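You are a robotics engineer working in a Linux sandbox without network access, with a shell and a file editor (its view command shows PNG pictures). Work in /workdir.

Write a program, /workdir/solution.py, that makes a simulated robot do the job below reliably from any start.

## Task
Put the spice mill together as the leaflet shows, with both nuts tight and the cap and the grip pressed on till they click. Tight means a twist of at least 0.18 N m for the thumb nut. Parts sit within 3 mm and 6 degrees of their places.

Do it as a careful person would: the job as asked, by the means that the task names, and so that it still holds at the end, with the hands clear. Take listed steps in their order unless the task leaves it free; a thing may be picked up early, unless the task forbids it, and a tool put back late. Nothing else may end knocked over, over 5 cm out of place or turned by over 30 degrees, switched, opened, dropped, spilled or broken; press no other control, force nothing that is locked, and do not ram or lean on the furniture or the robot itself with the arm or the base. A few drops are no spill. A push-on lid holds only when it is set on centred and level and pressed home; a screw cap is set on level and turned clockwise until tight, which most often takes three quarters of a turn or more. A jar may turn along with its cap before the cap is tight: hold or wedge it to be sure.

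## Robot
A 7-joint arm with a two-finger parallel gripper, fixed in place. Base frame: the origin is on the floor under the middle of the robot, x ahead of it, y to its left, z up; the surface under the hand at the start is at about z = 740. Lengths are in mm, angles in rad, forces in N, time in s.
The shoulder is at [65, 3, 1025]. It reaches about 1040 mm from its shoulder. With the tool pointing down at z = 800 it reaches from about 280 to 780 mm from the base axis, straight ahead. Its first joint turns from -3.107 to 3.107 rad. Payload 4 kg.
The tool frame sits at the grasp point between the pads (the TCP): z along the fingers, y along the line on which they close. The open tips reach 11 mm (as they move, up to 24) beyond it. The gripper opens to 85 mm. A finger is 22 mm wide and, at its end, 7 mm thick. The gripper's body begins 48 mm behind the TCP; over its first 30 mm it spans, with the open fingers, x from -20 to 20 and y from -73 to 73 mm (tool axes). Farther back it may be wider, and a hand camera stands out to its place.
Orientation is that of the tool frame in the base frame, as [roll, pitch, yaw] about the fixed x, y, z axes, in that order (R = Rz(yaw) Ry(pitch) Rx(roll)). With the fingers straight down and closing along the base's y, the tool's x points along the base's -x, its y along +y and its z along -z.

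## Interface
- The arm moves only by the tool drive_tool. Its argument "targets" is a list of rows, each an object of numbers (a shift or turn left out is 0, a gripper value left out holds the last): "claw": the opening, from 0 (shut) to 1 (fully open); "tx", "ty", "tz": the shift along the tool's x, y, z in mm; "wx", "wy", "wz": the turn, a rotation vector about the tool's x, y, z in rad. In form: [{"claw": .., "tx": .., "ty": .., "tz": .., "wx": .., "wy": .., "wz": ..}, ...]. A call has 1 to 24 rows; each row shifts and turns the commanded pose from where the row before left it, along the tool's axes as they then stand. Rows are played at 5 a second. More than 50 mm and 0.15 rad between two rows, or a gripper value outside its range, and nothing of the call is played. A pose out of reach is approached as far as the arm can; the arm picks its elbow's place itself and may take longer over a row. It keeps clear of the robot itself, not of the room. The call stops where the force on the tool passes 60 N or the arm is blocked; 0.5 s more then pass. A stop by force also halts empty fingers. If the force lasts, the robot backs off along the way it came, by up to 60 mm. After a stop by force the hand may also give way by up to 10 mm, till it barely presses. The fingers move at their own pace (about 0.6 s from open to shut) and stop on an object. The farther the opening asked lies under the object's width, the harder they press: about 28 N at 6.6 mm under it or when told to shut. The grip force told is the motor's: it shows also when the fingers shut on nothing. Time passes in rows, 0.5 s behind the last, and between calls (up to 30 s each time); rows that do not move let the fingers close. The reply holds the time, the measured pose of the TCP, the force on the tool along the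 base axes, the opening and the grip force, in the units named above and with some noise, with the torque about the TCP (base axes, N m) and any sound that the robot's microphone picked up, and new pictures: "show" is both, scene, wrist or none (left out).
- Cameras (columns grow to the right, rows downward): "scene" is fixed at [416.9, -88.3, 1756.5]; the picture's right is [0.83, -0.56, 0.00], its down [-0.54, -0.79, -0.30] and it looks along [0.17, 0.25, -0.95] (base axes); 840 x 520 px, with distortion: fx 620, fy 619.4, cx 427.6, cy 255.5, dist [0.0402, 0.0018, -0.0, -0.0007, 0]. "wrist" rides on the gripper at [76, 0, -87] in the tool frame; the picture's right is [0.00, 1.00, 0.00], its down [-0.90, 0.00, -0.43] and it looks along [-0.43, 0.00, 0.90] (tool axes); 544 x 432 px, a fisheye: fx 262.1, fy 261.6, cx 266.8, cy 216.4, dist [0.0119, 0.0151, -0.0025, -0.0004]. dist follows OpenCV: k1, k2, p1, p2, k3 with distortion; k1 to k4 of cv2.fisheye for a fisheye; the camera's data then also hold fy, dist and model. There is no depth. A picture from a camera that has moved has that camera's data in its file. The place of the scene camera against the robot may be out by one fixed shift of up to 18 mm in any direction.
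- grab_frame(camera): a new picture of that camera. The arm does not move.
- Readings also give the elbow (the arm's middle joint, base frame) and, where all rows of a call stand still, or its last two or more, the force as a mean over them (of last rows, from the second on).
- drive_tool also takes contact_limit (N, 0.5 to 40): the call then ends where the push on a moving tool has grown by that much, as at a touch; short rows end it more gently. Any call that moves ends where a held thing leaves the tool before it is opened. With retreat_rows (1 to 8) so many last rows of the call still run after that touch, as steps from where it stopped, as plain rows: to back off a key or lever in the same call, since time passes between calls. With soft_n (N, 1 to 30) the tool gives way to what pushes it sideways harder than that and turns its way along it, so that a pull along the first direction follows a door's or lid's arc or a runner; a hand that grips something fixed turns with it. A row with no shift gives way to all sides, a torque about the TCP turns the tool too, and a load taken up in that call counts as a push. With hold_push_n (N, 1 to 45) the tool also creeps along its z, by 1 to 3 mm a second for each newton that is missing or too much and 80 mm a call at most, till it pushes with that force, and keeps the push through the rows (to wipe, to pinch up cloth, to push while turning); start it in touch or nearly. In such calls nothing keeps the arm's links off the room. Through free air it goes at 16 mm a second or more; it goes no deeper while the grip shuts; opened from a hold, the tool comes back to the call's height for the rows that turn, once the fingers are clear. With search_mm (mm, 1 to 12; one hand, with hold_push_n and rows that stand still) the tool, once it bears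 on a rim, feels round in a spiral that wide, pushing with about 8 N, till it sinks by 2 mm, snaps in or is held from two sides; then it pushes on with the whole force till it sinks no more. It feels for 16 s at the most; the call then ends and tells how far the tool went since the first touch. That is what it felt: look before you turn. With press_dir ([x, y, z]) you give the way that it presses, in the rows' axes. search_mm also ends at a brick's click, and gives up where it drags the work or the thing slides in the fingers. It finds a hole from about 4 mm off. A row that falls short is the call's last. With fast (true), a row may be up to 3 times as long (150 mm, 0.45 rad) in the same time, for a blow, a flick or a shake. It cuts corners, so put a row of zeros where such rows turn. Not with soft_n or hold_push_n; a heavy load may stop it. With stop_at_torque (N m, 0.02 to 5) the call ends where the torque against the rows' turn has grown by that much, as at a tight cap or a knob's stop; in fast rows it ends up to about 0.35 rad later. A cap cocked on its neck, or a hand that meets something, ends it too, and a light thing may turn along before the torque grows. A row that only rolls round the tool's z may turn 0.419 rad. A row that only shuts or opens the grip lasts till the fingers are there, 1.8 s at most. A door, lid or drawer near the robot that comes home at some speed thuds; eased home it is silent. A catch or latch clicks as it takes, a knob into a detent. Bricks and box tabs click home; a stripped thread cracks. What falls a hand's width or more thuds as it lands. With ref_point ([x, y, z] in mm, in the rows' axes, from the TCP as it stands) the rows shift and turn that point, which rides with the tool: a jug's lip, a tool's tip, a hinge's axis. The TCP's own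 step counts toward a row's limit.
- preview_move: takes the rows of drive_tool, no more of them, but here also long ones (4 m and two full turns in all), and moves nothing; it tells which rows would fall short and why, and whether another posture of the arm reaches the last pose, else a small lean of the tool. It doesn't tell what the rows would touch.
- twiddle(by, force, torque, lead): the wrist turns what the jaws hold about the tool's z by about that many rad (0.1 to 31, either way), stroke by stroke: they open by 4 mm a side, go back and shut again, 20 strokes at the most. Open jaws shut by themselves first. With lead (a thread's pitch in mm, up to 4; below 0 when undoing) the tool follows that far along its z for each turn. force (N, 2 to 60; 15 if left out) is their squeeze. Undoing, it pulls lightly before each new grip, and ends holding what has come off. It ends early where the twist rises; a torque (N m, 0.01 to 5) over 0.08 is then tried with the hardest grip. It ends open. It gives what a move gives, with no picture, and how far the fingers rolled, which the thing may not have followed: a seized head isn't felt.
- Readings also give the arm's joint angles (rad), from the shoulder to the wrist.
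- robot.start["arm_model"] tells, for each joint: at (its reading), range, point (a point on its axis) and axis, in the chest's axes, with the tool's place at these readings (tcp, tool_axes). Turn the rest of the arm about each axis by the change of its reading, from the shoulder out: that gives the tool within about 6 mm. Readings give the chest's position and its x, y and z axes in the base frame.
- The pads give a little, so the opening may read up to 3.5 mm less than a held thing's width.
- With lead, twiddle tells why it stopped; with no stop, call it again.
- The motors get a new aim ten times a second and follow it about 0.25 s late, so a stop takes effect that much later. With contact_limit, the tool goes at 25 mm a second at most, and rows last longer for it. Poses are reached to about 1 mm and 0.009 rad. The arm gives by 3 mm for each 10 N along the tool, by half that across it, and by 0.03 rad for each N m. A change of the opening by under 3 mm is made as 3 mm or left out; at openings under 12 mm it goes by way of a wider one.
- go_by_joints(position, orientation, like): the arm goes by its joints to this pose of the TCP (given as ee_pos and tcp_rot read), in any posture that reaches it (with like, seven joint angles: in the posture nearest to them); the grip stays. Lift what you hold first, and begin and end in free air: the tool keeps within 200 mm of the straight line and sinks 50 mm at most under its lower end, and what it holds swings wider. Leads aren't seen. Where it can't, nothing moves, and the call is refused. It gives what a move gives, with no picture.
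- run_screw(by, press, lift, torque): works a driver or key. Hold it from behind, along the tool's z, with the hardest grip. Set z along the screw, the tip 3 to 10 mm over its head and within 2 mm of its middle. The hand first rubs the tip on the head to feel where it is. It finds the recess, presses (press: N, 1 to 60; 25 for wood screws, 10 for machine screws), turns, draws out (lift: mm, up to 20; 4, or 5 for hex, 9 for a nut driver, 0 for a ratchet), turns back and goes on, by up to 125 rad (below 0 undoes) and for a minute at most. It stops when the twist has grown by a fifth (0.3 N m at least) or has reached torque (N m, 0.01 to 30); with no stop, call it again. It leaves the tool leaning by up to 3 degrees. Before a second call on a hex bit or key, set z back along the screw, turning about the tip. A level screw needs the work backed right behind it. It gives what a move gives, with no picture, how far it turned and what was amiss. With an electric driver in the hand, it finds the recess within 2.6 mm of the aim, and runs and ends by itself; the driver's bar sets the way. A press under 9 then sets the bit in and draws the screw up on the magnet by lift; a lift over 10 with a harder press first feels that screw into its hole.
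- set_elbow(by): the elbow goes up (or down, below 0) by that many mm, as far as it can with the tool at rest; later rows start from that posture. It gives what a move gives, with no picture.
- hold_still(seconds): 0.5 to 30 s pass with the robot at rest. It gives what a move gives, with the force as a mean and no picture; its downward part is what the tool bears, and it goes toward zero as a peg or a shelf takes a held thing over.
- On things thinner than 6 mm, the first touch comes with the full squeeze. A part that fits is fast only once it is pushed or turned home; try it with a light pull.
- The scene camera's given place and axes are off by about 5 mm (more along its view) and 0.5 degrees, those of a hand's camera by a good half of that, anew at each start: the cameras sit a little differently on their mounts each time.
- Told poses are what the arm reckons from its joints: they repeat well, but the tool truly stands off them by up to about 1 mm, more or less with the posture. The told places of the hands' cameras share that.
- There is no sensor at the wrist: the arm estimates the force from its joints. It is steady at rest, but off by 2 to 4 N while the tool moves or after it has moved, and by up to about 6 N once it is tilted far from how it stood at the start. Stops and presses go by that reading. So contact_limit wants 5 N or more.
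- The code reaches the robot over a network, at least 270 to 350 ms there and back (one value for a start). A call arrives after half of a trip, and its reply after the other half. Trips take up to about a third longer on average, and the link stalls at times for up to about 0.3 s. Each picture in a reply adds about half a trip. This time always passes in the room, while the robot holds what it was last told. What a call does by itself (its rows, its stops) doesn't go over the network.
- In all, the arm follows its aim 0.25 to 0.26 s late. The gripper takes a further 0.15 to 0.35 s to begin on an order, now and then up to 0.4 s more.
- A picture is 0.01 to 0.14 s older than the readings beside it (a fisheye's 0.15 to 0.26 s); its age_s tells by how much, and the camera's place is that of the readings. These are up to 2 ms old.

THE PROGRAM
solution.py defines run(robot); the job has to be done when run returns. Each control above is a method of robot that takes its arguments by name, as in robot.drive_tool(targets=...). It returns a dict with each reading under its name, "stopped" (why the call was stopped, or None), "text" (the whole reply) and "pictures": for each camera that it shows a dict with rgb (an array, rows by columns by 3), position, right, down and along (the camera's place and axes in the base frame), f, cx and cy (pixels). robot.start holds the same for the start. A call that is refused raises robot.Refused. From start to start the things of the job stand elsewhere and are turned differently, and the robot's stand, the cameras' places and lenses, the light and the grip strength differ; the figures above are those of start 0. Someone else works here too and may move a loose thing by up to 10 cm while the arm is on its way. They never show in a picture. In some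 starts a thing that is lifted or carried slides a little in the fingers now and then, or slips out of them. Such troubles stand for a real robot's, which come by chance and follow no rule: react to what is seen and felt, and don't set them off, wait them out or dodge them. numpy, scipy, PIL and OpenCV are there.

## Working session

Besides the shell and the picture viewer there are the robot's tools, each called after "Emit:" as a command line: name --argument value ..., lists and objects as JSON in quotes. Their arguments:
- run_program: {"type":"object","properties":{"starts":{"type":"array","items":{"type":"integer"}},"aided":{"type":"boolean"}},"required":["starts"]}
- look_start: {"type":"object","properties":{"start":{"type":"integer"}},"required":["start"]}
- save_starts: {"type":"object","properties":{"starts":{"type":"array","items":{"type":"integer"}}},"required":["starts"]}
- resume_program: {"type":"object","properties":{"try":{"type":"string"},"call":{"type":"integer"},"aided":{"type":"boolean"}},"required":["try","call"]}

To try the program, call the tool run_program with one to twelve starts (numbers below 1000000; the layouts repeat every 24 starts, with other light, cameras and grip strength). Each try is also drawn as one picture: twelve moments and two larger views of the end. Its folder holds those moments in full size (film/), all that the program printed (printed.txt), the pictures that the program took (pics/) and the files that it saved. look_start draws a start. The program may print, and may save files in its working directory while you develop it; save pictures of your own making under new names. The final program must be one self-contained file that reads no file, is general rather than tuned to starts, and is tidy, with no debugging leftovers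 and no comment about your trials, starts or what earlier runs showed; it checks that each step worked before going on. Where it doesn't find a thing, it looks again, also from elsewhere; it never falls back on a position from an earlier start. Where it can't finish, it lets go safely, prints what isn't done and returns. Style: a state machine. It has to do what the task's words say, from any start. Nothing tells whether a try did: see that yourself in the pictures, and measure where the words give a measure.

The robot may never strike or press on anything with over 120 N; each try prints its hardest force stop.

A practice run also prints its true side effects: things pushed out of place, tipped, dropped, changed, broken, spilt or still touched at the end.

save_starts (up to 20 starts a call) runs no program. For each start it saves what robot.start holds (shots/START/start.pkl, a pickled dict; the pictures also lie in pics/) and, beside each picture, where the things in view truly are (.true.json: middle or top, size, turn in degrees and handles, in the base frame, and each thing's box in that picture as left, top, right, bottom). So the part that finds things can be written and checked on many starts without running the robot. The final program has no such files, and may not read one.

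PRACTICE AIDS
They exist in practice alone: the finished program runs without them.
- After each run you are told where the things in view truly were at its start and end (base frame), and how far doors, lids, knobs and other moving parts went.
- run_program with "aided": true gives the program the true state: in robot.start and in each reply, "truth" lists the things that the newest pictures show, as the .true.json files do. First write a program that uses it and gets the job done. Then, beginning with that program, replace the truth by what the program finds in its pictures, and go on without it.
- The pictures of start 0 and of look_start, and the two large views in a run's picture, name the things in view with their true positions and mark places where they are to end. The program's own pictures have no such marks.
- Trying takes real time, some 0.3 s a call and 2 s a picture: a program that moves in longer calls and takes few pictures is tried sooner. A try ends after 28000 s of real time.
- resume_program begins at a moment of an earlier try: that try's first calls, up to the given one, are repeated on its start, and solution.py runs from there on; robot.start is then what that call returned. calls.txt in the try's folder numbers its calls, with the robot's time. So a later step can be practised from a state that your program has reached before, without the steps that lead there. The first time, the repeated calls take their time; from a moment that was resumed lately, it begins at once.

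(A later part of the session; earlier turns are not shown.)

```bash
cd /workdir; grep -l "found no way" runs/*/trace.txt; for f in $(grep -l "found no way" runs/*/trace.txt); do echo $f; grep -n -B3 -A6 "found no way" $f | cut -c1-220 | head -40; done
```

```text
runs/025_start5/trace.txt
runs/025_start5/trace.txt
382-[308] == PICK crank arm t=1379 cpu=222 mb=519
383-[308] SETBACK there is no way to take it 
384-[308] == RECOVER crank arm t=1379 cpu=231 mb=519
385:[312] SETBACK it found no way there; nothing moved 
386-[312] == RECOVER crank arm t=1395 cpu=231 mb=519
387-[316] == LOCATE crank arm t=1415 cpu=231 mb=519
388-[317] square -0.17 0.55
389-[317] == EXAMINE crank arm t=1417 cpu=231 mb=519
390-[320] examined 2 [ 496.43 -172.11  761.99] [12.52 -1.54  0.21] -98.26 87.82 0.63
391-[320] == PICK crank arm t=1429 cpu=234 mb=519
```

Emit:
run_program --starts '[221,222,223,224,225,226,227,228]'

```text
start 221: the program ran to its end; ended at 1150 s after 273 calls; force stops 0; side effects: none; picture: runs/026_start221/film.png
truly, at the start (base frame, mm): spice mill body middle [612.0, -139.0, 792.0], turned -153.0 degrees; spice catcher middle [661.0, 185.0, 762.0], turned -95.0 degrees; mill deck middle [753.0, 138.0, 756.0], turned -95.0 degrees; grinding ring middle [567.0, 93.0, 755.0], turned -95.0 degrees; grinding spindle middle [651.0, 76.0, 805.0], turned -95.0 degrees; brass hopper middle [744.0, -370.0, 767.0], turned -90.0 degrees; hopper cover middle [654.0, -310.0, 750.0], turned -90.0 degrees; red collar middle [654.0, -390.0, 750.0], turned -90.0 degrees; crank arm middle [562.0, -329.0, 756.0], turned -90.0 degrees; thumb nut middle [579.0, 232.0, 752.0], turned -95.0 degrees; thumb nut middle [574.0, 170.0, 752.0], turned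 -95.0 degrees; spindle cap middle [654.0, -450.0, 753.0], turned -90.0 degrees; crank grip middle [623.0, -456.0, 758.0], turned 54.0 degrees
truly, at the end (base frame, mm): spice mill body middle [543.0, -111.0, 792.0], turned -102.0 degrees; spice catcher middle [530.0, -109.0, 771.0], turned -102.0 degrees; mill deck middle [543.0, -110.0, 821.0], turned -102.0 degrees; grinding ring middle [543.0, -110.0, 822.0], turned -133.0 degrees; brass hopper middle [542.0, -110.0, 854.0], turned -102.0 degrees; hopper cover middle [542.0, -110.0, 881.0], turned -57.0 degrees; red collar middle [542.0, -110.0, 891.0], turned -72.0 degrees; crank arm middle [534.0, -147.0, 906.0], turned -102.0 degrees; thumb nut middle [528.0, -177.0, 843.0], turned 161.0 degrees; thumb nut middle [557.0, -44.0, 843.0], turned -160.0 degrees; spindle cap middle [542.0, -111.0, 915.0], turned -16.0 degrees; crank grip middle [526.0, -185.0, 920.0], turned 83.0 degrees; teal mill tray middle [662.0, 145.0, 749.0], turned -95.0 degrees; blue mill tray middle [652.0, -370.0, 746.0], turned -90.0 degrees
hopper: it is not clearly where it was
crank arm: it does not go in
crank arm: it does not go in
The mill is put together.

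start 222: the program ran to its end; ended at 1121 s after 272 calls; force stops 0; side effects: none; picture: runs/026_start222/film.png
truly, at the start (base frame, mm): spice mill body middle [644.0, -65.0, 792.0], turned 2.0 degrees; spice catcher middle [659.0, 296.0, 762.0], turned -95.0 degrees; mill deck middle [752.0, 248.0, 756.0], turned -95.0 degrees; grinding ring middle [565.0, 204.0, 755.0], turned -95.0 degrees; grinding spindle middle [649.0, 187.0, 805.0], turned -95.0 degrees; brass hopper middle [744.0, -270.0, 767.0], turned -90.0 degrees; hopper cover middle [654.0, -210.0, 750.0], turned -90.0 degrees; red collar middle [654.0, -290.0, 750.0], turned -90.0 degrees; crank arm middle [524.0, -431.0, 751.0], turned -139.0 degrees; thumb nut middle [577.0, 343.0, 752.0], turned -95.0 degrees; thumb nut middle [572.0, 281.0, 752.0], turned -95.0 degrees; spindle cap middle [654.0, -350.0, 753.0], turned -90.0 degrees; crank grip middle [614.0, -419.0, 753.0], turned -65.0 degrees; blue mill tray middle [652.0, -270.0, 746.0], turned -90.0 degrees
truly, at the end (base frame, mm): spice mill body middle [557.0, -5.0, 792.0], turned -91.0 degrees; spice catcher middle [545.0, -6.0, 771.0], turned -91.0 degrees; mill deck middle [558.0, -5.0, 821.0], turned -91.0 degrees; brass hopper middle [557.0, -4.0, 854.0], turned -91.0 degrees; hopper cover middle [557.0, -4.0, 881.0], turned -55.0 degrees; red collar middle [557.0, -5.0, 891.0], turned -67.0 degrees; crank arm middle [556.0, -42.0, 906.0], turned -92.0 degrees; thumb nut middle [556.0, -73.0, 843.0], turned 174.0 degrees; thumb nut middle [558.0, 63.0, 843.0], turned 175.0 degrees; spindle cap middle [557.0, -5.0, 915.0], turned -2.0 degrees; crank grip middle [555.0, -81.0, 920.0], turned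 7.0 degrees; teal mill tray middle [660.0, 256.0, 749.0], turned -95.0 degrees; blue mill tray middle [652.0, -270.0, 746.0], turned -90.0 degrees
crank grip: it has not slid down its pin
crank grip: it is not home
crank grip: it is not where it seemed to be
The mill is put together.

start 223: the program ran to its end; ended at 1228 s after 290 calls; force stops 0; side effects: none; picture: runs/026_start223/film.png
truly, at the start (base frame, mm): spice mill body middle [684.0, -18.0, 792.0], turned 164.0 degrees; spice catcher middle [668.0, 259.0, 762.0], turned -92.0 degrees; mill deck middle [762.0, 215.0, 756.0], turned -92.0 degrees; grinding ring middle [578.0, 162.0, 755.0], turned -92.0 degrees; grinding spindle middle [662.0, 149.0, 805.0], turned -92.0 degrees; brass hopper middle [744.0, -270.0, 767.0], turned -90.0 degrees; hopper cover middle [654.0, -210.0, 750.0], turned -90.0 degrees; red collar middle [654.0, -290.0, 750.0], turned -90.0 degrees; crank arm middle [572.0, -277.0, 756.0], turned -73.0 degrees; thumb nut middle [584.0, 302.0, 752.0], turned -92.0 degrees; thumb nut middle [581.0, 240.0, 752.0], turned -92.0 degrees; spindle cap middle [654.0, -350.0, 753.0], turned -90.0 degrees; crank grip middle [483.0, -322.0, 753.0], turned 141.0 degrees; teal mill tray middle [670.0, 218.0, 749.0], turned -92.0 degrees
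truly, at the end (base frame, mm): spice mill body middle [562.0, -22.0, 792.0], turned -93.0 degrees; spice catcher middle [550.0, -21.0, 771.0], turned -92.0 degrees; mill deck middle [563.0, -21.0, 821.0], turned -93.0 degrees; grinding ring middle [563.0, -20.0, 822.0], turned -109.0 degrees; brass hopper middle [563.0, -21.0, 854.0], turned -93.0 degrees; hopper cover middle [563.0, -21.0, 881.0], turned -48.0 degrees; red collar middle [563.0, -21.0, 891.0], turned -71.0 degrees; crank arm middle [562.0, -58.0, 906.0], turned -92.0 degrees; thumb nut middle [559.0, -90.0, 843.0], turned 163.0 degrees; thumb nut middle [565.0, 46.0, 843.0], turned -146.0 degrees; spindle cap middle [563.0, -21.0, 915.0], turned 22.0 degrees; crank grip middle [561.0, -97.0, 920.0], turned 38.0 degrees; teal mill tray middle [670.0, 218.0, 749.0], turned -92.0 degrees; blue mill tray middle [652.0, -270.0, 746.0], turned -90.0 degrees
body: stopped in row 8: the held thing left the tool; the commanded pose is now the measured one
body: stopped in row 1: the held thing left the tool; the commanded pose is now the measured one
hopper: it is not clearly where it was
second thumb nut: stopped in row 3: the held thing left the tool; the commanded pose is now the measured one
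crank grip: it is not clearly where it was
The mill is put together.

start 224: the program ran to its end; ended at 1061 s after 248 calls; force stops 0; side effects: none; picture: runs/026_start224/film.png
truly, at the start (base frame, mm): spice mill body middle [607.0, 89.0, 792.0], turned 9.0 degrees; spice catcher middle [669.0, 387.0, 762.0], turned -94.0 degrees; mill deck middle [763.0, 341.0, 756.0], turned -94.0 degrees; grinding ring middle [577.0, 293.0, 755.0], turned -94.0 degrees; grinding spindle middle [661.0, 278.0, 805.0], turned -94.0 degrees; brass hopper middle [762.0, -166.0, 767.0], turned -86.0 degrees; hopper cover middle [668.0, -112.0, 750.0], turned -86.0 degrees; red collar middle [673.0, -192.0, 750.0], turned -86.0 degrees; crank arm middle [591.0, -157.0, 756.0], turned -56.0 degrees; thumb nut middle [587.0, 433.0, 752.0], turned -94.0 degrees; thumb nut middle [582.0, 371.0, 752.0], turned -94.0 degrees; spindle cap middle [677.0, -252.0, 753.0], turned -86.0 degrees; crank grip middle [485.0, -98.0, 753.0], turned 114.0 degrees; blue mill tray middle [670.0, -172.0, 746.0], turned -86.0 degrees
truly, at the end (base frame, mm): spice mill body middle [555.0, 88.0, 792.0], turned -80.0 degrees; spice catcher middle [542.0, 86.0, 771.0], turned -80.0 degrees; mill deck middle [555.0, 88.0, 821.0], turned -80.0 degrees; grinding ring middle [555.0, 88.0, 822.0], turned -113.0 degrees; brass hopper middle [555.0, 89.0, 854.0], turned -80.0 degrees; hopper cover middle [556.0, 88.0, 881.0], turned -48.0 degrees; red collar middle [555.0, 89.0, 891.0], turned -59.0 degrees; crank arm middle [561.0, 52.0, 906.0], turned -82.0 degrees; thumb nut middle [566.0, 21.0, 843.0], turned 177.0 degrees; thumb nut middle [543.0, 155.0, 843.0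], turned -116.0 degrees; spindle cap middle [556.0, 89.0, 915.0], turned -80.0 degrees; crank grip middle [567.0, 13.0, 920.0], turned 6.0 degrees; blue mill tray middle [670.0, -172.0, 746.0], turned -86.0 degrees; teal mill tray middle [671.0, 347.0, 749.0], turned -94.0 degrees
hopper: it is not clearly where it was
crank grip: stopped in row 20: the held thing left the tool; the commanded pose is now the measured one
The mill is put together.

start 225: the program ran to its end; ended at 963 s after 226 calls; force stops 0; side effects: none; picture: runs/026_start225/film.png
truly, at the start (base frame, mm): spice mill body middle [574.0, -469.0, 792.0], turned -150.0 degrees; spice catcher middle [770.0, -245.0, 762.0], turned -135.0 degrees; mill deck middle [810.0, -341.0, 756.0], turned -135.0 degrees; grinding ring middle [639.0, -255.0, 755.0], turned -135.0 degrees; grinding spindle middle [692.0, -322.0, 805.0], turned -135.0 degrees; brass hopper middle [441.0, -682.0, 767.0], turned -135.0 degrees; hopper cover middle [420.0, -576.0, 750.0], turned -135.0 degrees; red collar middle [363.0, -632.0, 750.0], turned -135.0 degrees; crank arm middle [322.0, -560.0, 756.0], turned -146.0 degrees; thumb nut middle [737.0, -156.0, 752.0], turned -135.0 degrees; thumb nut middle [694.0, -200.0, 752.0], turned -135.0 degrees; spindle cap middle [321.0, -675.0, 753.0], turned -135.0 degrees; crank grip middle [255.0, -516.0, 753.0], turned -10.0 degrees
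truly, at the end (base frame, mm): spice mill body middle [441.0, -318.0, 792.0], turned -130.0 degrees; spice catcher middle [432.0, -310.0, 771.0], turned -130.0 degrees; mill deck middle [441.0, -317.0, 821.0], turned -130.0 degrees; grinding ring middle [441.0, -318.0, 822.0], turned -148.0 degrees; grinding spindle middle [441.0, -318.0, 856.0], turned -131.0 degrees; brass hopper middle [441.0, -319.0, 854.0], turned -130.0 degrees; hopper cover middle [420.0, -576.0, 750.0], turned -135.0 degrees; red collar middle [363.0, -632.0, 750.0], turned -135.0 degrees; crank arm middle [322.0, -560.0, 756.0], turned -146.0 degrees; thumb nut middle [736.0, -153.0, 752.0], turned -135.0 degrees; thumb nut middle [485.0, -266.0, 843.0], turned 179.0 degrees; spindle cap middle [321.0, -675.0, 753.0], turned -135.0 degrees; crank grip middle [255.0, -516.0, 753.0], turned -10.0 degrees; teal mill tray middle [745.0, -276.0, 749.0], turned -135.0 degrees
spice catcher: it is not clearly where it was
first thumb nut: stopped in row 3: the held thing left the tool; the commanded pose is now the measured one
second thumb nut: it is not clearly where it was
second thumb nut: it is not where it seemed to be
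second thumb nut: it is not where it seemed to be
second thumb nut: it is not where it seemed to be
second thumb nut: it is not where it seemed to be
second thumb nut: it is not where it seemed to be
second thumb nut: it is not where it seemed to be
second thumb nut: it is not where it seemed to be
second thumb nut: the fingers did not close on it
second thumb nut: the fingers did not close on it
second thumb nut: the arm has come to a limit
second thumb nut: there is no way to take it
second thumb nut: the fingers did not close on it
Not done: second thumb nut, hopper cover, red collar, crank arm, spindle cap, crank grip

start 226: the program ran to its end; ended at 1045 s after 257 calls; force stops 0; side effects: none; picture: runs/026_start226/film.png
truly, at the start (base frame, mm): spice mill body middle [681.0, -11.0, 792.0], turned -31.0 degrees; spice catcher middle [651.0, 280.0, 762.0], turned -83.0 degrees; mill deck middle [752.0, 253.0, 756.0], turned -83.0 degrees; grinding ring middle [579.0, 170.0, 755.0], turned -83.0 degrees; grinding spindle middle [665.0, 171.0, 805.0], turned -83.0 degrees; brass hopper middle [744.0, -270.0, 767.0], turned -90.0 degrees; hopper cover middle [654.0, -210.0, 750.0], turned -90.0 degrees; red collar middle [654.0, -290.0, 750.0], turned -90.0 degrees; crank arm middle [562.0, -229.0, 756.0], turned -90.0 degrees; thumb nut middle [561.0, 309.0, 752.0], turned -83.0 degrees; thumb nut middle [569.0, 247.0, 752.0], turned -83.0 degrees; spindle cap middle [654.0, -350.0, 753.0], turned -90.0 degrees; crank grip middle [580.0, -455.0, 753.0], turned -31.0 degrees
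truly, at the end (base frame, mm): spice mill body middle [557.0, -14.0, 792.0], turned -92.0 degrees; spice catcher middle [545.0, -15.0, 771.0], turned -92.0 degrees; mill deck middle [558.0, -14.0, 821.0], turned -92.0 degrees; grinding ring middle [559.0, -14.0, 822.0], turned -114.0 degrees; brass hopper middle [558.0, -15.0, 854.0], turned -92.0 degrees; hopper cover middle [558.0, -15.0, 881.0], turned -50.0 degrees; red collar middle [559.0, -14.0, 891.0], turned -57.0 degrees; crank arm middle [559.0, -53.0, 905.0], turned -90.0 degrees; thumb nut middle [555.0, -82.0, 843.0], turned 153.0 degrees; thumb nut middle [559.0, 54.0, 843.0], turned -148.0 degrees; spindle cap middle [559.0, -16.0, 915.0], turned -37.0 degrees; crank grip middle [559.0, -92.0, 919.0], turned -92.0 degrees; blue mill tray middle [652.0, -270.0, 746.0], turned -90.0 degrees; teal mill tray middle [661.0, 241.0, 749.0], turned -83.0 degrees
red collar: it is not clearly where it was
The mill is put together.

start 227: the program ran to its end; ended at 1111 s after 282 calls; force stops 0; side effects: none; picture: runs/026_start227/film.png
truly, at the start (base frame, mm): spice mill body middle [608.0, -87.0, 792.0], turned -166.0 degrees; spice catcher middle [640.0, 205.0, 762.0], turned -82.0 degrees; mill deck middle [741.0, 179.0, 756.0], turned -82.0 degrees; grinding ring middle [570.0, 93.0, 755.0], turned -82.0 degrees; grinding spindle middle [655.0, 96.0, 805.0], turned -82.0 degrees; brass hopper middle [744.0, -370.0, 767.0], turned -90.0 degrees; hopper cover middle [654.0, -310.0, 750.0], turned -90.0 degrees; red collar middle [654.0, -390.0, 750.0], turned -90.0 degrees; crank arm middle [606.0, -557.0, 751.0], turned -120.0 degrees; thumb nut middle [550.0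, 232.0, 752.0], turned -82.0 degrees; thumb nut middle [559.0, 171.0, 752.0], turned -82.0 degrees; spindle cap middle [654.0, -450.0, 753.0], turned -90.0 degrees; crank grip middle [540.0, -419.0, 759.0], turned 2.0 degrees; teal mill tray middle [650.0, 166.0, 749.0], turned -82.0 degrees
truly, at the end (base frame, mm): spice mill body middle [552.0, -102.0, 792.0], turned -102.0 degrees; spice catcher middle [539.0, -99.0, 771.0], turned -102.0 degrees; mill deck middle [552.0, -103.0, 821.0], turned -102.0 degrees; grinding ring middle [553.0, -102.0, 822.0], turned -116.0 degrees; brass hopper middle [553.0, -102.0, 854.0], turned -102.0 degrees; hopper cover middle [553.0, -102.0, 881.0], turned -64.0 degrees; red collar middle [553.0, -103.0, 891.0], turned -81.0 degrees; crank arm middle [546.0, -140.0, 905.0], turned -101.0 degrees; thumb nut middle [539.0, -169.0, 843.0], turned 156.0 degrees; thumb nut middle [566.0, -36.0, 843.0], turned -157.0 degrees; spindle cap middle [553.0, -103.0, 915.0], turned -67.0 degrees; crank grip middle [539.0, -178.0, 920.0], turned -128.0 degrees; teal mill tray middle [650.0, 166.0, 749.0], turned -82.0 degrees; blue mill tray middle [652.0, -370.0, 746.0], turned -90.0 degrees
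spice catcher: it does not go in
red collar: stopped in row 3: the held thing left the tool; the commanded pose is now the measured one
The mill is put together.

start 228: the program ran to its end; ended at 1097 s after 262 calls; force stops 0; side effects: none; picture: runs/026_start228/film.png
truly, at the start (base frame, mm): spice mill body middle [670.0, 32.0, 792.0], turned -30.0 degrees; spice catcher middle [668.0, 326.0, 762.0], turned -91.0 degrees; mill deck middle [764.0, 285.0, 756.0], turned -91.0 degrees; grinding ring middle [581.0, 227.0, 755.0], turned -91.0 degrees; grinding spindle middle [666.0, 216.0, 805.0], turned -91.0 degrees; brass hopper middle [744.0, -220.0, 767.0], turned -90.0 degrees; hopper cover middle [654.0, -160.0, 750.0], turned -90.0 degrees; red collar middle [654.0, -240.0, 750.0], turned -90.0 degrees; crank arm middle [600.0, -405.0, 751.0], turned -143.0 degrees; thumb nut middle [583.0, 367.0, 752.0], turned -91.0 degrees; thumb nut middle [582.0, 305.0, 752.0], turned -91.0 degrees; spindle cap middle [654.0, -300.0, 753.0], turned -90.0 degrees; crank grip middle [497.0, -242.0, 753.0], turned 73.0 degrees; tea towel middle [442.0, -549.0, 764.0], its own corners [[556.0, -565.0, 741.0], [462.0, -520.0, 741.0], [323.0, -595.0, 741.0], [390.0, -508.0, 741.0]], 19% lying open; blue mill tray middle [652.0, -220.0, 746.0], turned -90.0 degrees
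truly, at the end (base frame, mm): spice mill body middle [563.0, 37.0, 792.0], turned -86.0 degrees; spice catcher middle [551.0, 36.0, 771.0], turned -86.0 degrees; mill deck middle [563.0, 36.0, 821.0], turned -86.0 degrees; grinding ring middle [564.0, 37.0, 822.0], turned -122.0 degrees; brass hopper middle [563.0, 37.0, 854.0], turned -86.0 degrees; hopper cover middle [564.0, 36.0, 881.0], turned -43.0 degrees; red collar middle [564.0, 36.0, 891.0], turned -63.0 degrees; crank arm middle [566.0, -1.0, 905.0], turned -86.0 degrees; thumb nut middle [568.0, -31.0, 843.0], turned 179.0 degrees; thumb nut middle [557.0, 105.0, 843.0], turned -143.0 degrees; spindle cap middle [563.0, 36.0, 915.0], turned -36.0 degrees; crank grip middle [569.0, -40.0, 920.0], turned 117.0 degrees; blue mill tray middle [652.0, -220.0, 746.0], turned -90.0 degrees; teal mill tray middle [672.0, 286.0, 749.0], turned -91.0 degrees
spice catcher: it is not clearly where it was
crank grip: the arm has come to a limit
The mill is put together.
```

```bash
cd /workdir/dev; cat tr.sh; W=200 ./tr.sh 026_start225 "LOCATE second" | head -90
```

```text
#!/bin/bash
# tr.sh run [from-pattern] : compact trace
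d=../runs/$1; [ -d $d ] || d=$(ls -d ../runs/$1* | head -1)
sed -n "/${2:-LOCATE body}/,\$p" $d/trace.txt | grep -v -E "${X:-search [a-z]+ (\(|None)|leg |== (PICK|AIM|INSERT|CHECK|SET_DOWN|RECOVER|LOCATE)|stopped: |\] pull}" | sed -E 's/stopped in row [0-9]+: the force on the tool changed by as much as was asked.*/TOUCH/; s/. stopped in row 3: it sank and bears again, or is held from two sides; the commanded pose is now the measured one/SANK/; s/the tool went since the first touch://; s/  +/ /g; s/\[ /[/g; s/ cpu=.*//' | cut -c1-${W:-160}
[138] == SURVEY second thumb nut t=580
[140] close [496.86 -374.34 752.6 ] [-9.05 -0.34 -0.03] 26.01 87.48 0.29
[140] SETBACK it is not clearly where it was 
[142] == SURVEY second thumb nut t=599
[143] == EXAMINE second thumb nut t=603
[146] examined 3 [531.24 -299.34 805.12] [30.42 1.48 -29.51] -36.99 86.95 0.37
[146] SETBACK it is not where it seemed to be 
[148] == SURVEY second thumb nut t=628
[149] == EXAMINE second thumb nut t=632
[152] examined 3 [323.55 -467.51 752.62] [-8.59 0.91 -0.02] 135.41 113.00 0.26
[152] SETBACK it is not where it seemed to be 
[154] == SURVEY second thumb nut t=658
[155] == EXAMINE second thumb nut t=661
[158] examined 3 [333.17 -457.93 753.17] [-16.76 -7.65 0.53] 135.64 97.62 0.29
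[158] SETBACK it is not where it seemed to be 
[160] == SURVEY second thumb nut t=688
[161] == EXAMINE second thumb nut t=692
[164] examined 3 [289.48 -501.43 751.21] [-16.32 -6.42 -6.02] 135.58 98.96 0.30
[164] SETBACK it is not where it seemed to be 
[166] == SURVEY second thumb nut t=718
[167] == EXAMINE second thumb nut t=722
[170] examined 3 [525.17 -281.37 787.61] [21.96 16.16 -35.03] 49.53 82.38 0.35
[170] SETBACK it is not where it seemed to be 
[172] == SURVEY second thumb nut t=747
[173] == EXAMINE second thumb nut t=751
[176] examined 3 [296.3 -504.78 751.32] [0.02 0.47 -1.32] 134.56 81.07 0.34
[176] SETBACK it is not where it seemed to be 
[178] == SURVEY second thumb nut t=778
[179] == EXAMINE second thumb nut t=781
[181] examined 2 [480.25 -381.98 754.11] [16.86 2.37 -12.03] 140.98 68.10 0.37
[181] SETBACK it is not where it seemed to be 
[183] == SURVEY second thumb nut t=802
[184] == EXAMINE second thumb nut t=804
[185] examined 1 [510.84 -343.4 754.36] [25.45 14.89 -11.77] 138.85 112.74 0.49
[185] grasp [513.43 -345.66 770.39] ([0.05 0.06 0. ], -0.07) 43.30 True ([-0.22 0.41 0. ], -2.01)
[189] closed [-0.74 -0. 0.67] 0.00 34.30 (0.70, 1.00, 3.70)
[189] SETBACK the fingers did not close on it 
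[192] == SURVEY second thumb nut t=830
[193] == EXAMINE second thumb nut t=833
[196] examined 2 [433.19 -228.16 764.12] [-23.58 2.19 -2.02] -40.05 107.48 0.46
[196] grasp [429.61 -225.15 780.21] ([-0.1 -0.11 0. ], -0.15) 43.30 True ([0.11 -0.11 0. ], 1.15)
[200] closed [-0.45 -0. 0.03] 0.00 26.90 (-1.70, 0.90, 3.40)
[200] SETBACK the fingers did not close on it 
[203] == SURVEY second thumb nut t=869
[204] == EXAMINE second thumb nut t=872
[205] SETBACK the arm has come to a limit 
[209] == EXAMINE second thumb nut t=905
[212] examined 2 [455.15 -228.65 756.22] [-26.41 4.1 -9.92] 139.11 75.95 0.52
[212] SETBACK there is no way to take it 
[214] == EXAMINE second thumb nut t=929
[218] examined 2 [437.45 -223.38 762.27] [-17.7 5.27 6.05] -40.91 109.73 0.42
[218] grasp [430.86 -217.67 777.12] ([-0.26 -0.3 0. ], -0.18) 43.30 True ([-0.4 -0.03 0. ], -1.16)
[222] closed [0.5 -0. 0.08] 0.00 34.20 (0.30, 0.70, 1.30)
[222] SETBACK the fingers did not close on it 
[222] == GIVE_UP second thumb nut t=956
```

```bash
cd /workdir/dev; cat bench.py
```

```text
# ---------------------------------------------------------------- the table

TABLE = 740.0
# The heights of the mill's flat tops, on which a part that falls may stay.
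LEDGES = (13.5, 70, 82, 95, 146)


class Bench:
    """What is known to stand on the table: the trays, the spindle's socket, the loose parts, and the mill from its
    body up; also where the step's part has been looked for, and grasped at, in vain."""

    def __init__(self):
        self.trays, self.sockets, self.loose, self.mill = {}, [], [], []
        self.false_leads, self.foiled = [], []

    def things(self, but=None):
        return [t for t in self.loose + self.mill if t is not but]

    def forget(self, thing):
        self.loose = [t for t in self.loose if t is not thing]

    def points(self, but=None):
        rims = [t.pose(t.shape.edge_points) for t in self.trays.values()]
        return np.vstack(rims + [t.points for t in self.things(but) + self.sockets])

    @property
    def frame(self):
        """Midway between the trays, with x pointing away from the robot."""
        a, b = (t.pose.p for t in self.trays.values())
        ahead = np.cross(a - b, UP)
        return upright([*(a + b)[:2] / 2, TABLE], heading(ahead * (ahead @ a)))

    def floor_at(self, P):
        P = np.asarray(P, float)[..., :2]
        on_tray = [np.all(abs((P - t.pose.p[:2]) @ t.pose.R[:2, :2]) < t.shape.hi[:2], axis=-1)
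                   for t in self.trays.values()]
        return TABLE + TRAY_FLOOR * np.any(on_tray, axis=0)

    def covers(self, P):
        """Whether points lie over the part of the table that is worked on, in front of the leaflet."""
        if len(self.trays) < 2:
            return (P[..., 0] > 0) & (np.linalg.norm(P[..., :2], axis=-1) > 350)
        x, y, _ = np.moveaxis(self.frame.inv()(P), -1, 0)
        return (x > -420) & (x < 150) & (abs(y) < 620)

    def grid(self, centre, radius, size):
        steps = spread(-radius, radius, size)
        P = np.array([[centre[0] + x, centre[1] + y, 0] for x in steps for y in steps if math.hypot(x, y) < radius])
        P[:, 2] = self.floor_at(P)
        return P[self.covers(P)]

    def room(self, bulk, pose, points):
        """How far a bulk at a pose stays from the points, the table and the leaflet, up to 20 mm."""
        corners = pose(bulk.corners)
        x, _, z = self.frame.inv()(corners).T
        return min(bulk.gap(pose.inv()(points)), (corners[:, 2] - self.floor_at(corners)).min(),
                   (160 + 0.6 * z - x).min())

    def search(self, view, kind, ways, centre, radius):
        """The best of the sightings, or None."""
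        fits = self.sightings(view, kind, ways, centre, radius)
        for body, rise in itertools.product(self.mill[:1], LEDGES):
            fits += self.sightings(view, kind, ways, body.pose.p, 110, rise)
        return self.likeliest([view], fits, self.things())

    def sightings(self, view, kind, ways, centre, radius, rise=0.0):
        """Fits in a picture of a kind of thing that rests near a centre, raised by `rise`, and is not known yet."""
        shape, others = SHAPES[kind], self.things() + self.sockets * (kind != 'spindle')
        size = 80 if np.ptp([shape.lo, shape.hi], axis=0)[:2].max() > 90 else 40
        paint = 'brown' if kind == 'body' else collections.Counter(shape.skin_paints).most_common(1)[0][0]
        probes = np.array([[x, y, shape.middle[2]] for x in spread(-0.6, 0.6, 0.05) * size
                           for y in spread(-0.6, 0.6, 0.05) * size])
        cells = self.grid(centre, radius, size) + UP * rise
        cells = [cell for cell in cells[view.shows(cells)]
                 if (1.2 * size) ** 2 * sample(view.paints[paint], view.pixels(cell + probes)).mean()
                 > min(0.1 * shape.radius ** 2, 0.3 * size ** 2)]
        fits = []
        for R in ways:
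            seeds = [t for cell in cells for t in headings(view, resting(kind, R, cell, cell[2]))]
            rough = (t for _, t in sorted((slide(view, t, 0.6 * size) for t in seeds), key=lambda s: -s[0]))
            rough = (t for t in rough if self.covers(t.middle) and share_shown(view, t, others) > 0.4)
            seeds = [resting(kind, t.pose.R, t.middle, self.floor_at(t.middle) + rise)
                     for t in itertools.islice(rough, 40)]
            fits += [t for t in spot(view, seeds, 8, others, keep=4) if not any(t.overlaps(o) for o in others)
                     and (not rise or any(t.touches(o) for o in others))]
        for thing in fits:
            thing.match *= ramp(share_shown(view, thing, others), 0.3, 0.7) * paint_match(view, thing, others)
        return [t for t in fits if all(np.linalg.norm(t.middle - p) > 12 for p in self.false_leads)]

    def on_floor(self, thing):
        return -1 < (thing.points[:, 2] - self.floor_at(thing.points)).min() < 2

    def likeliest(self, views, fits, others):
        """Of several fits, the one that accounts for the most edges; upright and borne by something are favoured."""
        def evidence(thing):
            length = sum(len(seen_edges(view, thing, others)[0]) for view in views)
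            favour = 1.25 if thing.pose.tilt < 0.1 else 1 + 0.08 * thing.pose.R[2, 2]
            borne = self.on_floor(thing) or any(thing.touches(o) for o in others)
            return (thing.match - 0.25) * length ** 0.75 * favour * (1 if borne else 0.7)

        return max(fits, key=evidence, default=None)

    def fit_askew(self, views, rough):
        """The best fit of a thing that may lie any way round, raised or tilted on something, near a rough sighting."""
        others = self.things(but=rough)

        def turned(R):
            return rough.at(Pose(rough.middle - R @ rough.shape.middle, R))

        def rocked(thing, angle):
            return [thing.at(thing.pose.turned(a * axis, thing.middle)) for axis in np.eye(3) for a in (-angle, angle)]

        def refit(thing):
            return fit(views, thing, (5, 5, 5, 0.15, 0.15, 0.15), others, (6, 4, 3, 2))

        turns = [turn(UP * yaw) @ R for R in rests(rough.kind) for yaw in spread(0, 2 * math.pi, 0.2)]
        turns += list(Rotation.random(900 if rough.kind in REPEATS else 250, random_state=0).as_matrix())
        span, near = 16 + 0.15 * rough.shape.radius, 3 + 0.1 * rough.shape.radius
        pool = unlike([float_about(views, turned(R), span, TABLE, 2) for R in turns], 30)
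        for angle, most in ((0.22, 20), (0.15, 14), (0.08, 10)):
            pool += [t for thing in pool for t in rocked(thing, angle)]
            pool = unlike([float_about(views, thing, near, TABLE) for thing in pool], most)
        fits = [refit(thing) for thing in [rough] + pool]
        best = self.likeliest(views, fits, others)
        centre = best.pose(best.shape.skin_points.mean(0))
        flips = [best.at(best.pose.turned(math.pi * axis, centre)) for axis in best.pose.R.T]
        fits += [refit(float_about(views, flip, near, TABLE)[1]) for flip in flips]
        best = self.likeliest(views, fits, others)
        return self.settled(climb(best, lambda t: rocked(t, min(5 / t.shape.radius, 0.25)), refit))

    def settled(self, thing):
        """A fit that is nearly flat on the floor made exactly so, and a round thing spun till its y axis is level."""
        pose, axis = thing.pose, thing.pose.R[:, 2]
        if thing.kind not in REPEATS:
            pose = Pose(pose.p, turn(UP * heading(axis)) @ turn(Y * pose.tilt))
        if abs(axis[2]) > 0.997 and self.on_floor(thing):
            R = swing(axis, UP * axis[2]) @ pose.R
            pose = resting(thing.kind, R, thing.middle, self.floor_at(thing.middle)).pose
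        return Thing(thing.kind, pose, thing.match)

    def mill_moved(self, old, new):
        """The mill's parts as they stand if one of them has been moved from one pose to another."""
        move = upright(new.p, wrap(new.yaw - old.yaw)) @ Pose(-old.p)
        return [t.at(move @ t.pose) for t in self.mill]


# ---------------------------------------------------------------- grasps

# Where the pads meet a part: the point midway between them, the width there, half the height that they can
# touch, how far below the point the tips go, the direction in which they close (None: any across its axis)
# and how far out of level that may be.
Hold = collections.namedtuple('Hold', 'point width band depth across banks', defaults=(None, (0.0,)))
BANKS = (0.0, -0.1, 0.1, -0.2, 0.2, -0.3, 0.3)
LEANS = (0.0, *(s * a for a in (0.08, 0.15, 0.22, 0.3, 0.4, 0.55, 0.7, 0.85, 1.0) for s in (-1, 1)))
HOLDS = {
    'body': [Hold((0, 0, 54), 58, 14, 14, Y)],
    'drawer': [Hold((0, -41.5, 19.8), 17.5, 5, 15, X)],
    'deck': [Hold((x, 0, 6), 64, 6, 4.6, X) for x in (-49.9, 49.9)],
    'ring': [Hold((0, 0, 15), 54, 5, 3.6)],
    'spindle': [Hold((0, 0, 66), 9.8, 12, 11)],
    'hopper': [Hold((0, 0, 35), 57.9, 9, 13)],
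    'nut': [Hold((0, 0, 9.5), 25.3, 5, 7)],
    'cover': [Hold((0, 0, 4), 58, 4, 2.6)],
    'collar': [Hold((0, 0, 4.85), 23.8, 4.85, 3.45)],
    'arm': [Hold((0, 0, 4.85), 21.8, 4.85, 3.45, Y)],
    'cap': [Hold((0, 0, 6.5), 17.9, 6.5, 4.5)],
    'grip': [Hold((0, 0, 23.6), 28, 6, 14)],
}
# Holds that are good only for moving a part to a free spot.
SPARE_HOLDS = {
    'drawer': [hold for side in (-1, 1) for hold in (Hold((26 * side, 0, 24), 50.3, 10, 10, Y),
                                                     Hold((48.5 * side, 0, 26), 4.7, 8, 10, X))],
    'deck': [Hold((0, 0, 6), 58.2, 6, 4.6, Y)],
    'arm': [Hold((36, 0, 4.45), 11.5, 4.45, 3, Y, BANKS), Hold((CRANK, 0, 15), 5.8, 4, 4),
            Hold((36, 0, 4.45), 8.9, 2, 6, UP)],
    **{kind: [Hold(SHAPES[kind].middle, SHAPES[kind].hi[2], 2, 8, UP, BANKS)]
       for kind in ('ring', 'nut', 'cover', 'collar', 'cap', 'grip')},
}
TIP_ROOM = 1.4

# A grasp: the tool's pose, the part's pose in the tool once the fingers have closed, and the hold.
Grasp = collections.namedtuple('Grasp', 'tool held hold')
Plan = collections.namedtuple('Plan', 'grasp opening goal')


def backed_off(tool, by):
    return tool.shifted(-by * tool.R[:, 2])


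def alike(kind, pose):
    """The poses in which a part looks the same as in this one."""
    repeats = REPEATS.get(kind, 24)
    return [pose @ upright((0, 0, 0), 2 * math.pi * k / repeats) for k in range(repeats)]


def grasps(part, hold, floor):
    """The ways to close the fingers on a part's hold with their tips above the floor and the part's own foot."""
    point, axis, tip = part.pose(hold.point), part.pose.R[:, 2], tip_reach(hold.width)
    if hold.across is not None:
        closings = [side * part.pose.R @ hold.across for side in (-1, 1)]
    elif abs(axis[2]) > 0.8:
        closings = [part.pose.R @ level(a) for a in np.arange(24) * math.pi / 12]
    else:
        closings = [side * turn(axis * bank) @ unit(np.cross(UP, axis)) for side in (-1, 1) for bank in BANKS]
    corners = np.array([[x, y, tip] for x in (-11, 11) for y in (-hold.width / 2 - 5, hold.width / 2 + 5)])
    band = point + np.outer(spread(-hold.band, hold.band, 0.5), axis)
    slants = [(lean, 0) for lean in LEANS] + [(lean, 9) for lean in LEANS if abs(lean) > 0.6 and axis[2] < -0.8]
    for y, (lean, further), bank in itertools.product([y for y in closings if abs(y[2]) < 0.4], slants, hold.banks):
        up = unit(UP - y * y[2])
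        z = turn(y * lean) @ -up
        deep = Pose(point + z * (hold.depth - tip + further), np.array([np.cross(y, z), y, z]).T)
        if z @ axis < -0.3:
            sunk = -hold.depth - ((deep(corners) - point) @ axis).min() - 3 * (axis[2] < 0.8)
            deep = deep.shifted(axis * max(sunk, 0))
        banked = deep.turned(deep.R[:, 0] * bank, point)
        least = max(floor + TIP_ROOM - banked(corners)[:, 2].min(), 0) / up[2]
        for shallower in np.arange(0, max(hold.depth - 2, 1), 3):
            square, tool = (pose.shifted(up * (least + shallower)) for pose in (deep, banked))
            x, _, depth = square.inv()(band).T
            if np.count_nonzero((abs(x) < 10) & (depth < tip - (2 if shallower else 0.7))) < 6:
                break
            awkwardness = abs(lean) + 1.5 * (abs(bank) + abs(y[2])) + 0.1 * shallower + 0.03 * further
            yield Grasp(tool, square.inv() @ part.pose, hold), awkwardness


def plan_move(arm, bench, part, goals, steepest, holds):
    """The handiest grasp by which a part can be set at one of the goals, with the tool leaning `steepest` at most."""
    others = bench.points(but=part)
    everything = np.vstack([others, part.points])
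    present_roll = arm.lean_and_roll(arm.aim)[1]
    goal_ups = np.array([goal.R[2] for goal in goals])

    def fits(tool):
        return all(arm.reaches(pose) for pose in (tool, backed_off(tool, 55), tool.shifted(UP * 20)))

    def foiled(tool):
        return sum(np.linalg.norm(tool.p - old.p) < 8 and abs(tool.R[:, 1] @ old.R[:, 1]) > 0.85
                   and tool.R[:, 2] @ old.R[:, 2] > 0.98 for old in bench.foiled)

    def crowding(room):
        return 0.03 * max(12 - room, 0) if room > 0.8 else math.inf

    def room_for(tool, opening, points):
        hand = hand_shape(round(opening))
        return min(hand.gap(tool.inv()(points)), bench.room(hand, tool, points[:0]) * 8)

    def goals_for(grasp):
        _, bank, down = (goal_ups @ grasp.held.R.T).T
        return [goals[k] for k in np.flatnonzero((abs(bank) < 0.06) & (-down >= math.cos(steepest)))]

    def best_goal(grasp, opening):
        options = []
        for goal in goals_for(grasp):
            tool = goal @ grasp.held.inv()
            if room_for(tool, opening, others[:0]) > 0.8 and fits(tool):
                lean, roll = arm.lean_and_roll(tool)
                room = min(room_for(tool, o, others) for o in (grasp.hold.width, opening))
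                options.append((crowding(room) + 0.12 * abs(roll) + 0.3 * np.linalg.norm(lean), goal))
        return min(options, key=lambda o: o[0], default=(math.inf, None))

    queue = []
    for hold in holds:
        for grasp, awkwardness in grasps(part, hold, bench.floor_at(part.pose(hold.point))):
            if goals_for(grasp):
                roll = arm.lean_and_roll(grasp.tool)[1]
                cost = awkwardness + 0.1 * abs(roll) + 0.02 * abs(roll - present_roll) + 0.5 * foiled(grasp.tool)
                queue.append((cost, len(queue), grasp, None))
    heapq.heapify(queue)
    while queue:
        cost, index, grasp, opening = heapq.heappop(queue)
        if opening:
            price, goal = best_goal(grasp, opening)
            if price < math.inf:
                return Plan(grasp, opening, goal)
        elif fits(grasp.tool):
            closed = room_for(grasp.tool, grasp.hold.width, others)
            price, opening = min((crowding(min(closed, room_for(grasp.tool, o, everything))) + extra, o)
                                 for o, extra in ((grasp.hold.width + 18, 0), (grasp.hold.width + 9, 0.05)))
            if price < math.inf:
                heapq.heappush(queue, (cost + price, index, grasp, opening))
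    return None
```

```bash
cd /workdir/dev; d=../runs/026_start225; grep -n "bench" $d/trace.txt | cut -c1-900; grep -n "search nut" $d/trace.txt | head -30; sed -n '/LOCATE first/,/SURVEY second/p' $d/trace.txt | cut -c1-170 | grep -v "leg \|pull" | head -60; ls $d/pics | head -20
```

```text
19:[10] bench ((teal tray, [ 743.87 -276.35  746.  ], 0.93), (blue tray, [ 375.41 -616.86  746.  ], 0.83), (body, [ 572.78 -469.51  791.65], 0.72), (deck, [ 809.64 -341.28  755.67], 0.90), (hopper, [ 441.19 -682.17  766.79], 0.71), (drawer, [ 769.48 -244.83  761.69], 0.69), (ring, [ 637.67 -255.21  754.62], 0.81), (cover, [ 419.66 -575.91  749.63], 0.65), (arm, [ 321.34 -560.52  755.64], 0.71), (spindle, [ 690.99 -323.21  804.58], 0.57), (grip, [ 253.47 -516.41  753.33], 0.59), (nut, [ 736.26 -156.04  751.8 ], 0.74), (nut, [ 692.82 -199.8   751.81], 0.72), (collar, [ 362.9  -633.1   749.45], 0.81), (cap, [ 320.5  -675.85  753.09], 0.74))
13:[4] search nut ([ 738.97 -157.41  751.83], 0.75, 0.00)
14:[4] search nut ([ 695.12 -201.27  751.84], 0.74, 0.00)
170:[139] search nut ([ 505.91 -374.    752.64], 0.46, 1.57)
177:[143] search nut ([ 500.82 -300.82  834.63], 0.54, 1.57)
185:[149] search nut ([ 332.14 -468.42  752.64], 0.53, 1.57)
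193:[155] search nut ([ 349.93 -450.28  752.63], 0.55, 1.57)
201:[161] search nut ([ 305.8  -495.01  757.23], 0.48, 1.57)
209:[167] search nut ([ 503.21 -297.53  822.64], 0.46, 1.57)
217:[173] search nut ([ 296.27 -505.25  752.64], 0.51, 1.57)
225:[179] search nut ([ 463.38 -384.35  766.14], 0.42, 1.57)
233:[184] search nut ([ 485.4  -358.29  766.13], 0.38, 1.57)
246:[193] search nut ([ 456.78 -230.35  766.14], 0.52, 1.57)
259:[204] search nut ([ 481.56 -232.75  766.14], 0.43, 1.57)
[103] == LOCATE first thumb nut t=318 cpu=57 mb=519
[104] close [ 736.12 -155.96  751.76] [-0.14  0.08 -0.04] 8.23 0.00 0.80
[104] == PICK first thumb nut t=324 cpu=57 mb=519
[104] grasp [ 736.12 -155.96  770.96] ([-0. -0.  0.], 0.37) 43.30 False ([ 0. -0.  0.], -0.14)
[111] closed [ 0.14 -0.    0.84] 23.90 43.20 (0.40, 0.30, 1.60)
[112] stopped: drive_tool stopped in row 3: the held thing left the tool; the commanded pose is now the measured one
[112] SETBACK stopped in row 3: the held thing left the tool; the commanded pose is now the measured one 
[112] == RECOVER first thumb nut t=339 cpu=58 mb=519
[115] == LOCATE first thumb nut t=344 cpu=58 mb=519
[115] == EXAMINE first thumb nut t=344 cpu=58 mb=519
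[118] examined 3 [ 692.62 -199.98  751.85] [-0.19 -0.19  0.04] 118.66 0.00 0.73
[118] == PICK first thumb nut t=357 cpu=60 mb=519
[118] grasp [ 692.62 -199.98  771.05] ([-0.  0.  0.], 0.02) 43.30 False ([ 0. -0.  0.], -0.14)
[122] closed [-0.09  0.    0.85] 23.90 43.10 (1.40, 0.70, 2.70)
[123] == AIM first thumb nut t=371 cpu=60 mb=519
[124] load [0.16 0.72 0.15] [-0.  0. -0.] 0.61
[124] mill [ 440.69 -317.89  739.78] [ 0.46 -0.05  0.02] 0.12 0.88
[124] == INSERT first thumb nut t=376 cpu=61 mb=519
[128] in -0.38 [-67.57  -0.7  101.25] (0.30, 2.50, -0.60) stopped in row 5: the force on the tool changed by as much as was asked; the commanded pose now lies on the row'
[128] == THREAD first thumb nut t=384 cpu=61 mb=519
[130] lag [-0.1 -0.1 -6. ] [ 0. -0.  0.] (2.70, 3.90, -3.90) 525.60
[132] == SCREW first thumb nut t=391 cpu=61 mb=519
[133] twiddle fingers rolled: 15.01 | strokes: 6 [-69.08  -0.07  97.96]
[134] twiddle fingers rolled: 15.708 | strokes: 6 [-69.18   1.22  96.25]
[135] stopped: twiddle the twist at the wrist rose to the torque asked for
[135] twiddle fingers rolled: 6.301 | strokes: 5 | stopped: the twist at the wrist rose to the torque asked for [-67.97   0.19  94.75]
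[138] == CHECK first thumb nut t=580 cpu=61 mb=519
[138] mill [ 440.33 -318.24  739.78] [-0.36 -0.35  0.  ] -0.04 0.80
[138] check [-68.39  -0.36  95.85] 0.57 225.04 0.72 (0.72, 0.67, 0.52, 0.25)
[138] == LOCATE second thumb nut t=580 cpu=61 mb=519
[138] == SURVEY second thumb nut t=580 cpu=61 mb=519
000_scene.json
000_scene.png
000_wrist.json
000_wrist.png
003_wrist.json
003_wrist.png
004_wrist.json
004_wrist.png
006_wrist.json
006_wrist.png
007_wrist.json
007_wrist.png
009_wrist.json
009_wrist.png
010_wrist.json
010_wrist.png
012_wrist.json
012_wrist.png
013_wrist.json
013_wrist.png
```

```bash
cd /workdir/dev; cat show.py; S=1.3 C=2 RAW=1 python show.py 026_start225 139 149 184 193
```

```text
"""show.py run n [n...] : overlay of the believed state on the pictures of these calls"""
from lib import *
import sys
r=Run(sys.argv[1]+'*'); ims=[]
scale=float(os.environ.get('S',1.5))
for n in map(int,sys.argv[2:]):
    v=r.view(n); st=r.state(n); j=st['job']; T=list(st['bench']['mill'])+[t for t in st['bench']['loose']]
    if j['held'] is not None and r.shots[n][2]<80: T.append(Thing(STEPS[len(st['bench']['mill'])].kind,v.tool@j['held']))
    im=overlay(v,[] if os.environ.get('RAW') else T,scale,False); cv2.putText(im,str(n),(5,25),0,0.8,(255,255,255),2); ims.append(im)
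montage(ims,int(os.environ.get('C',2)),'m1.png')
```

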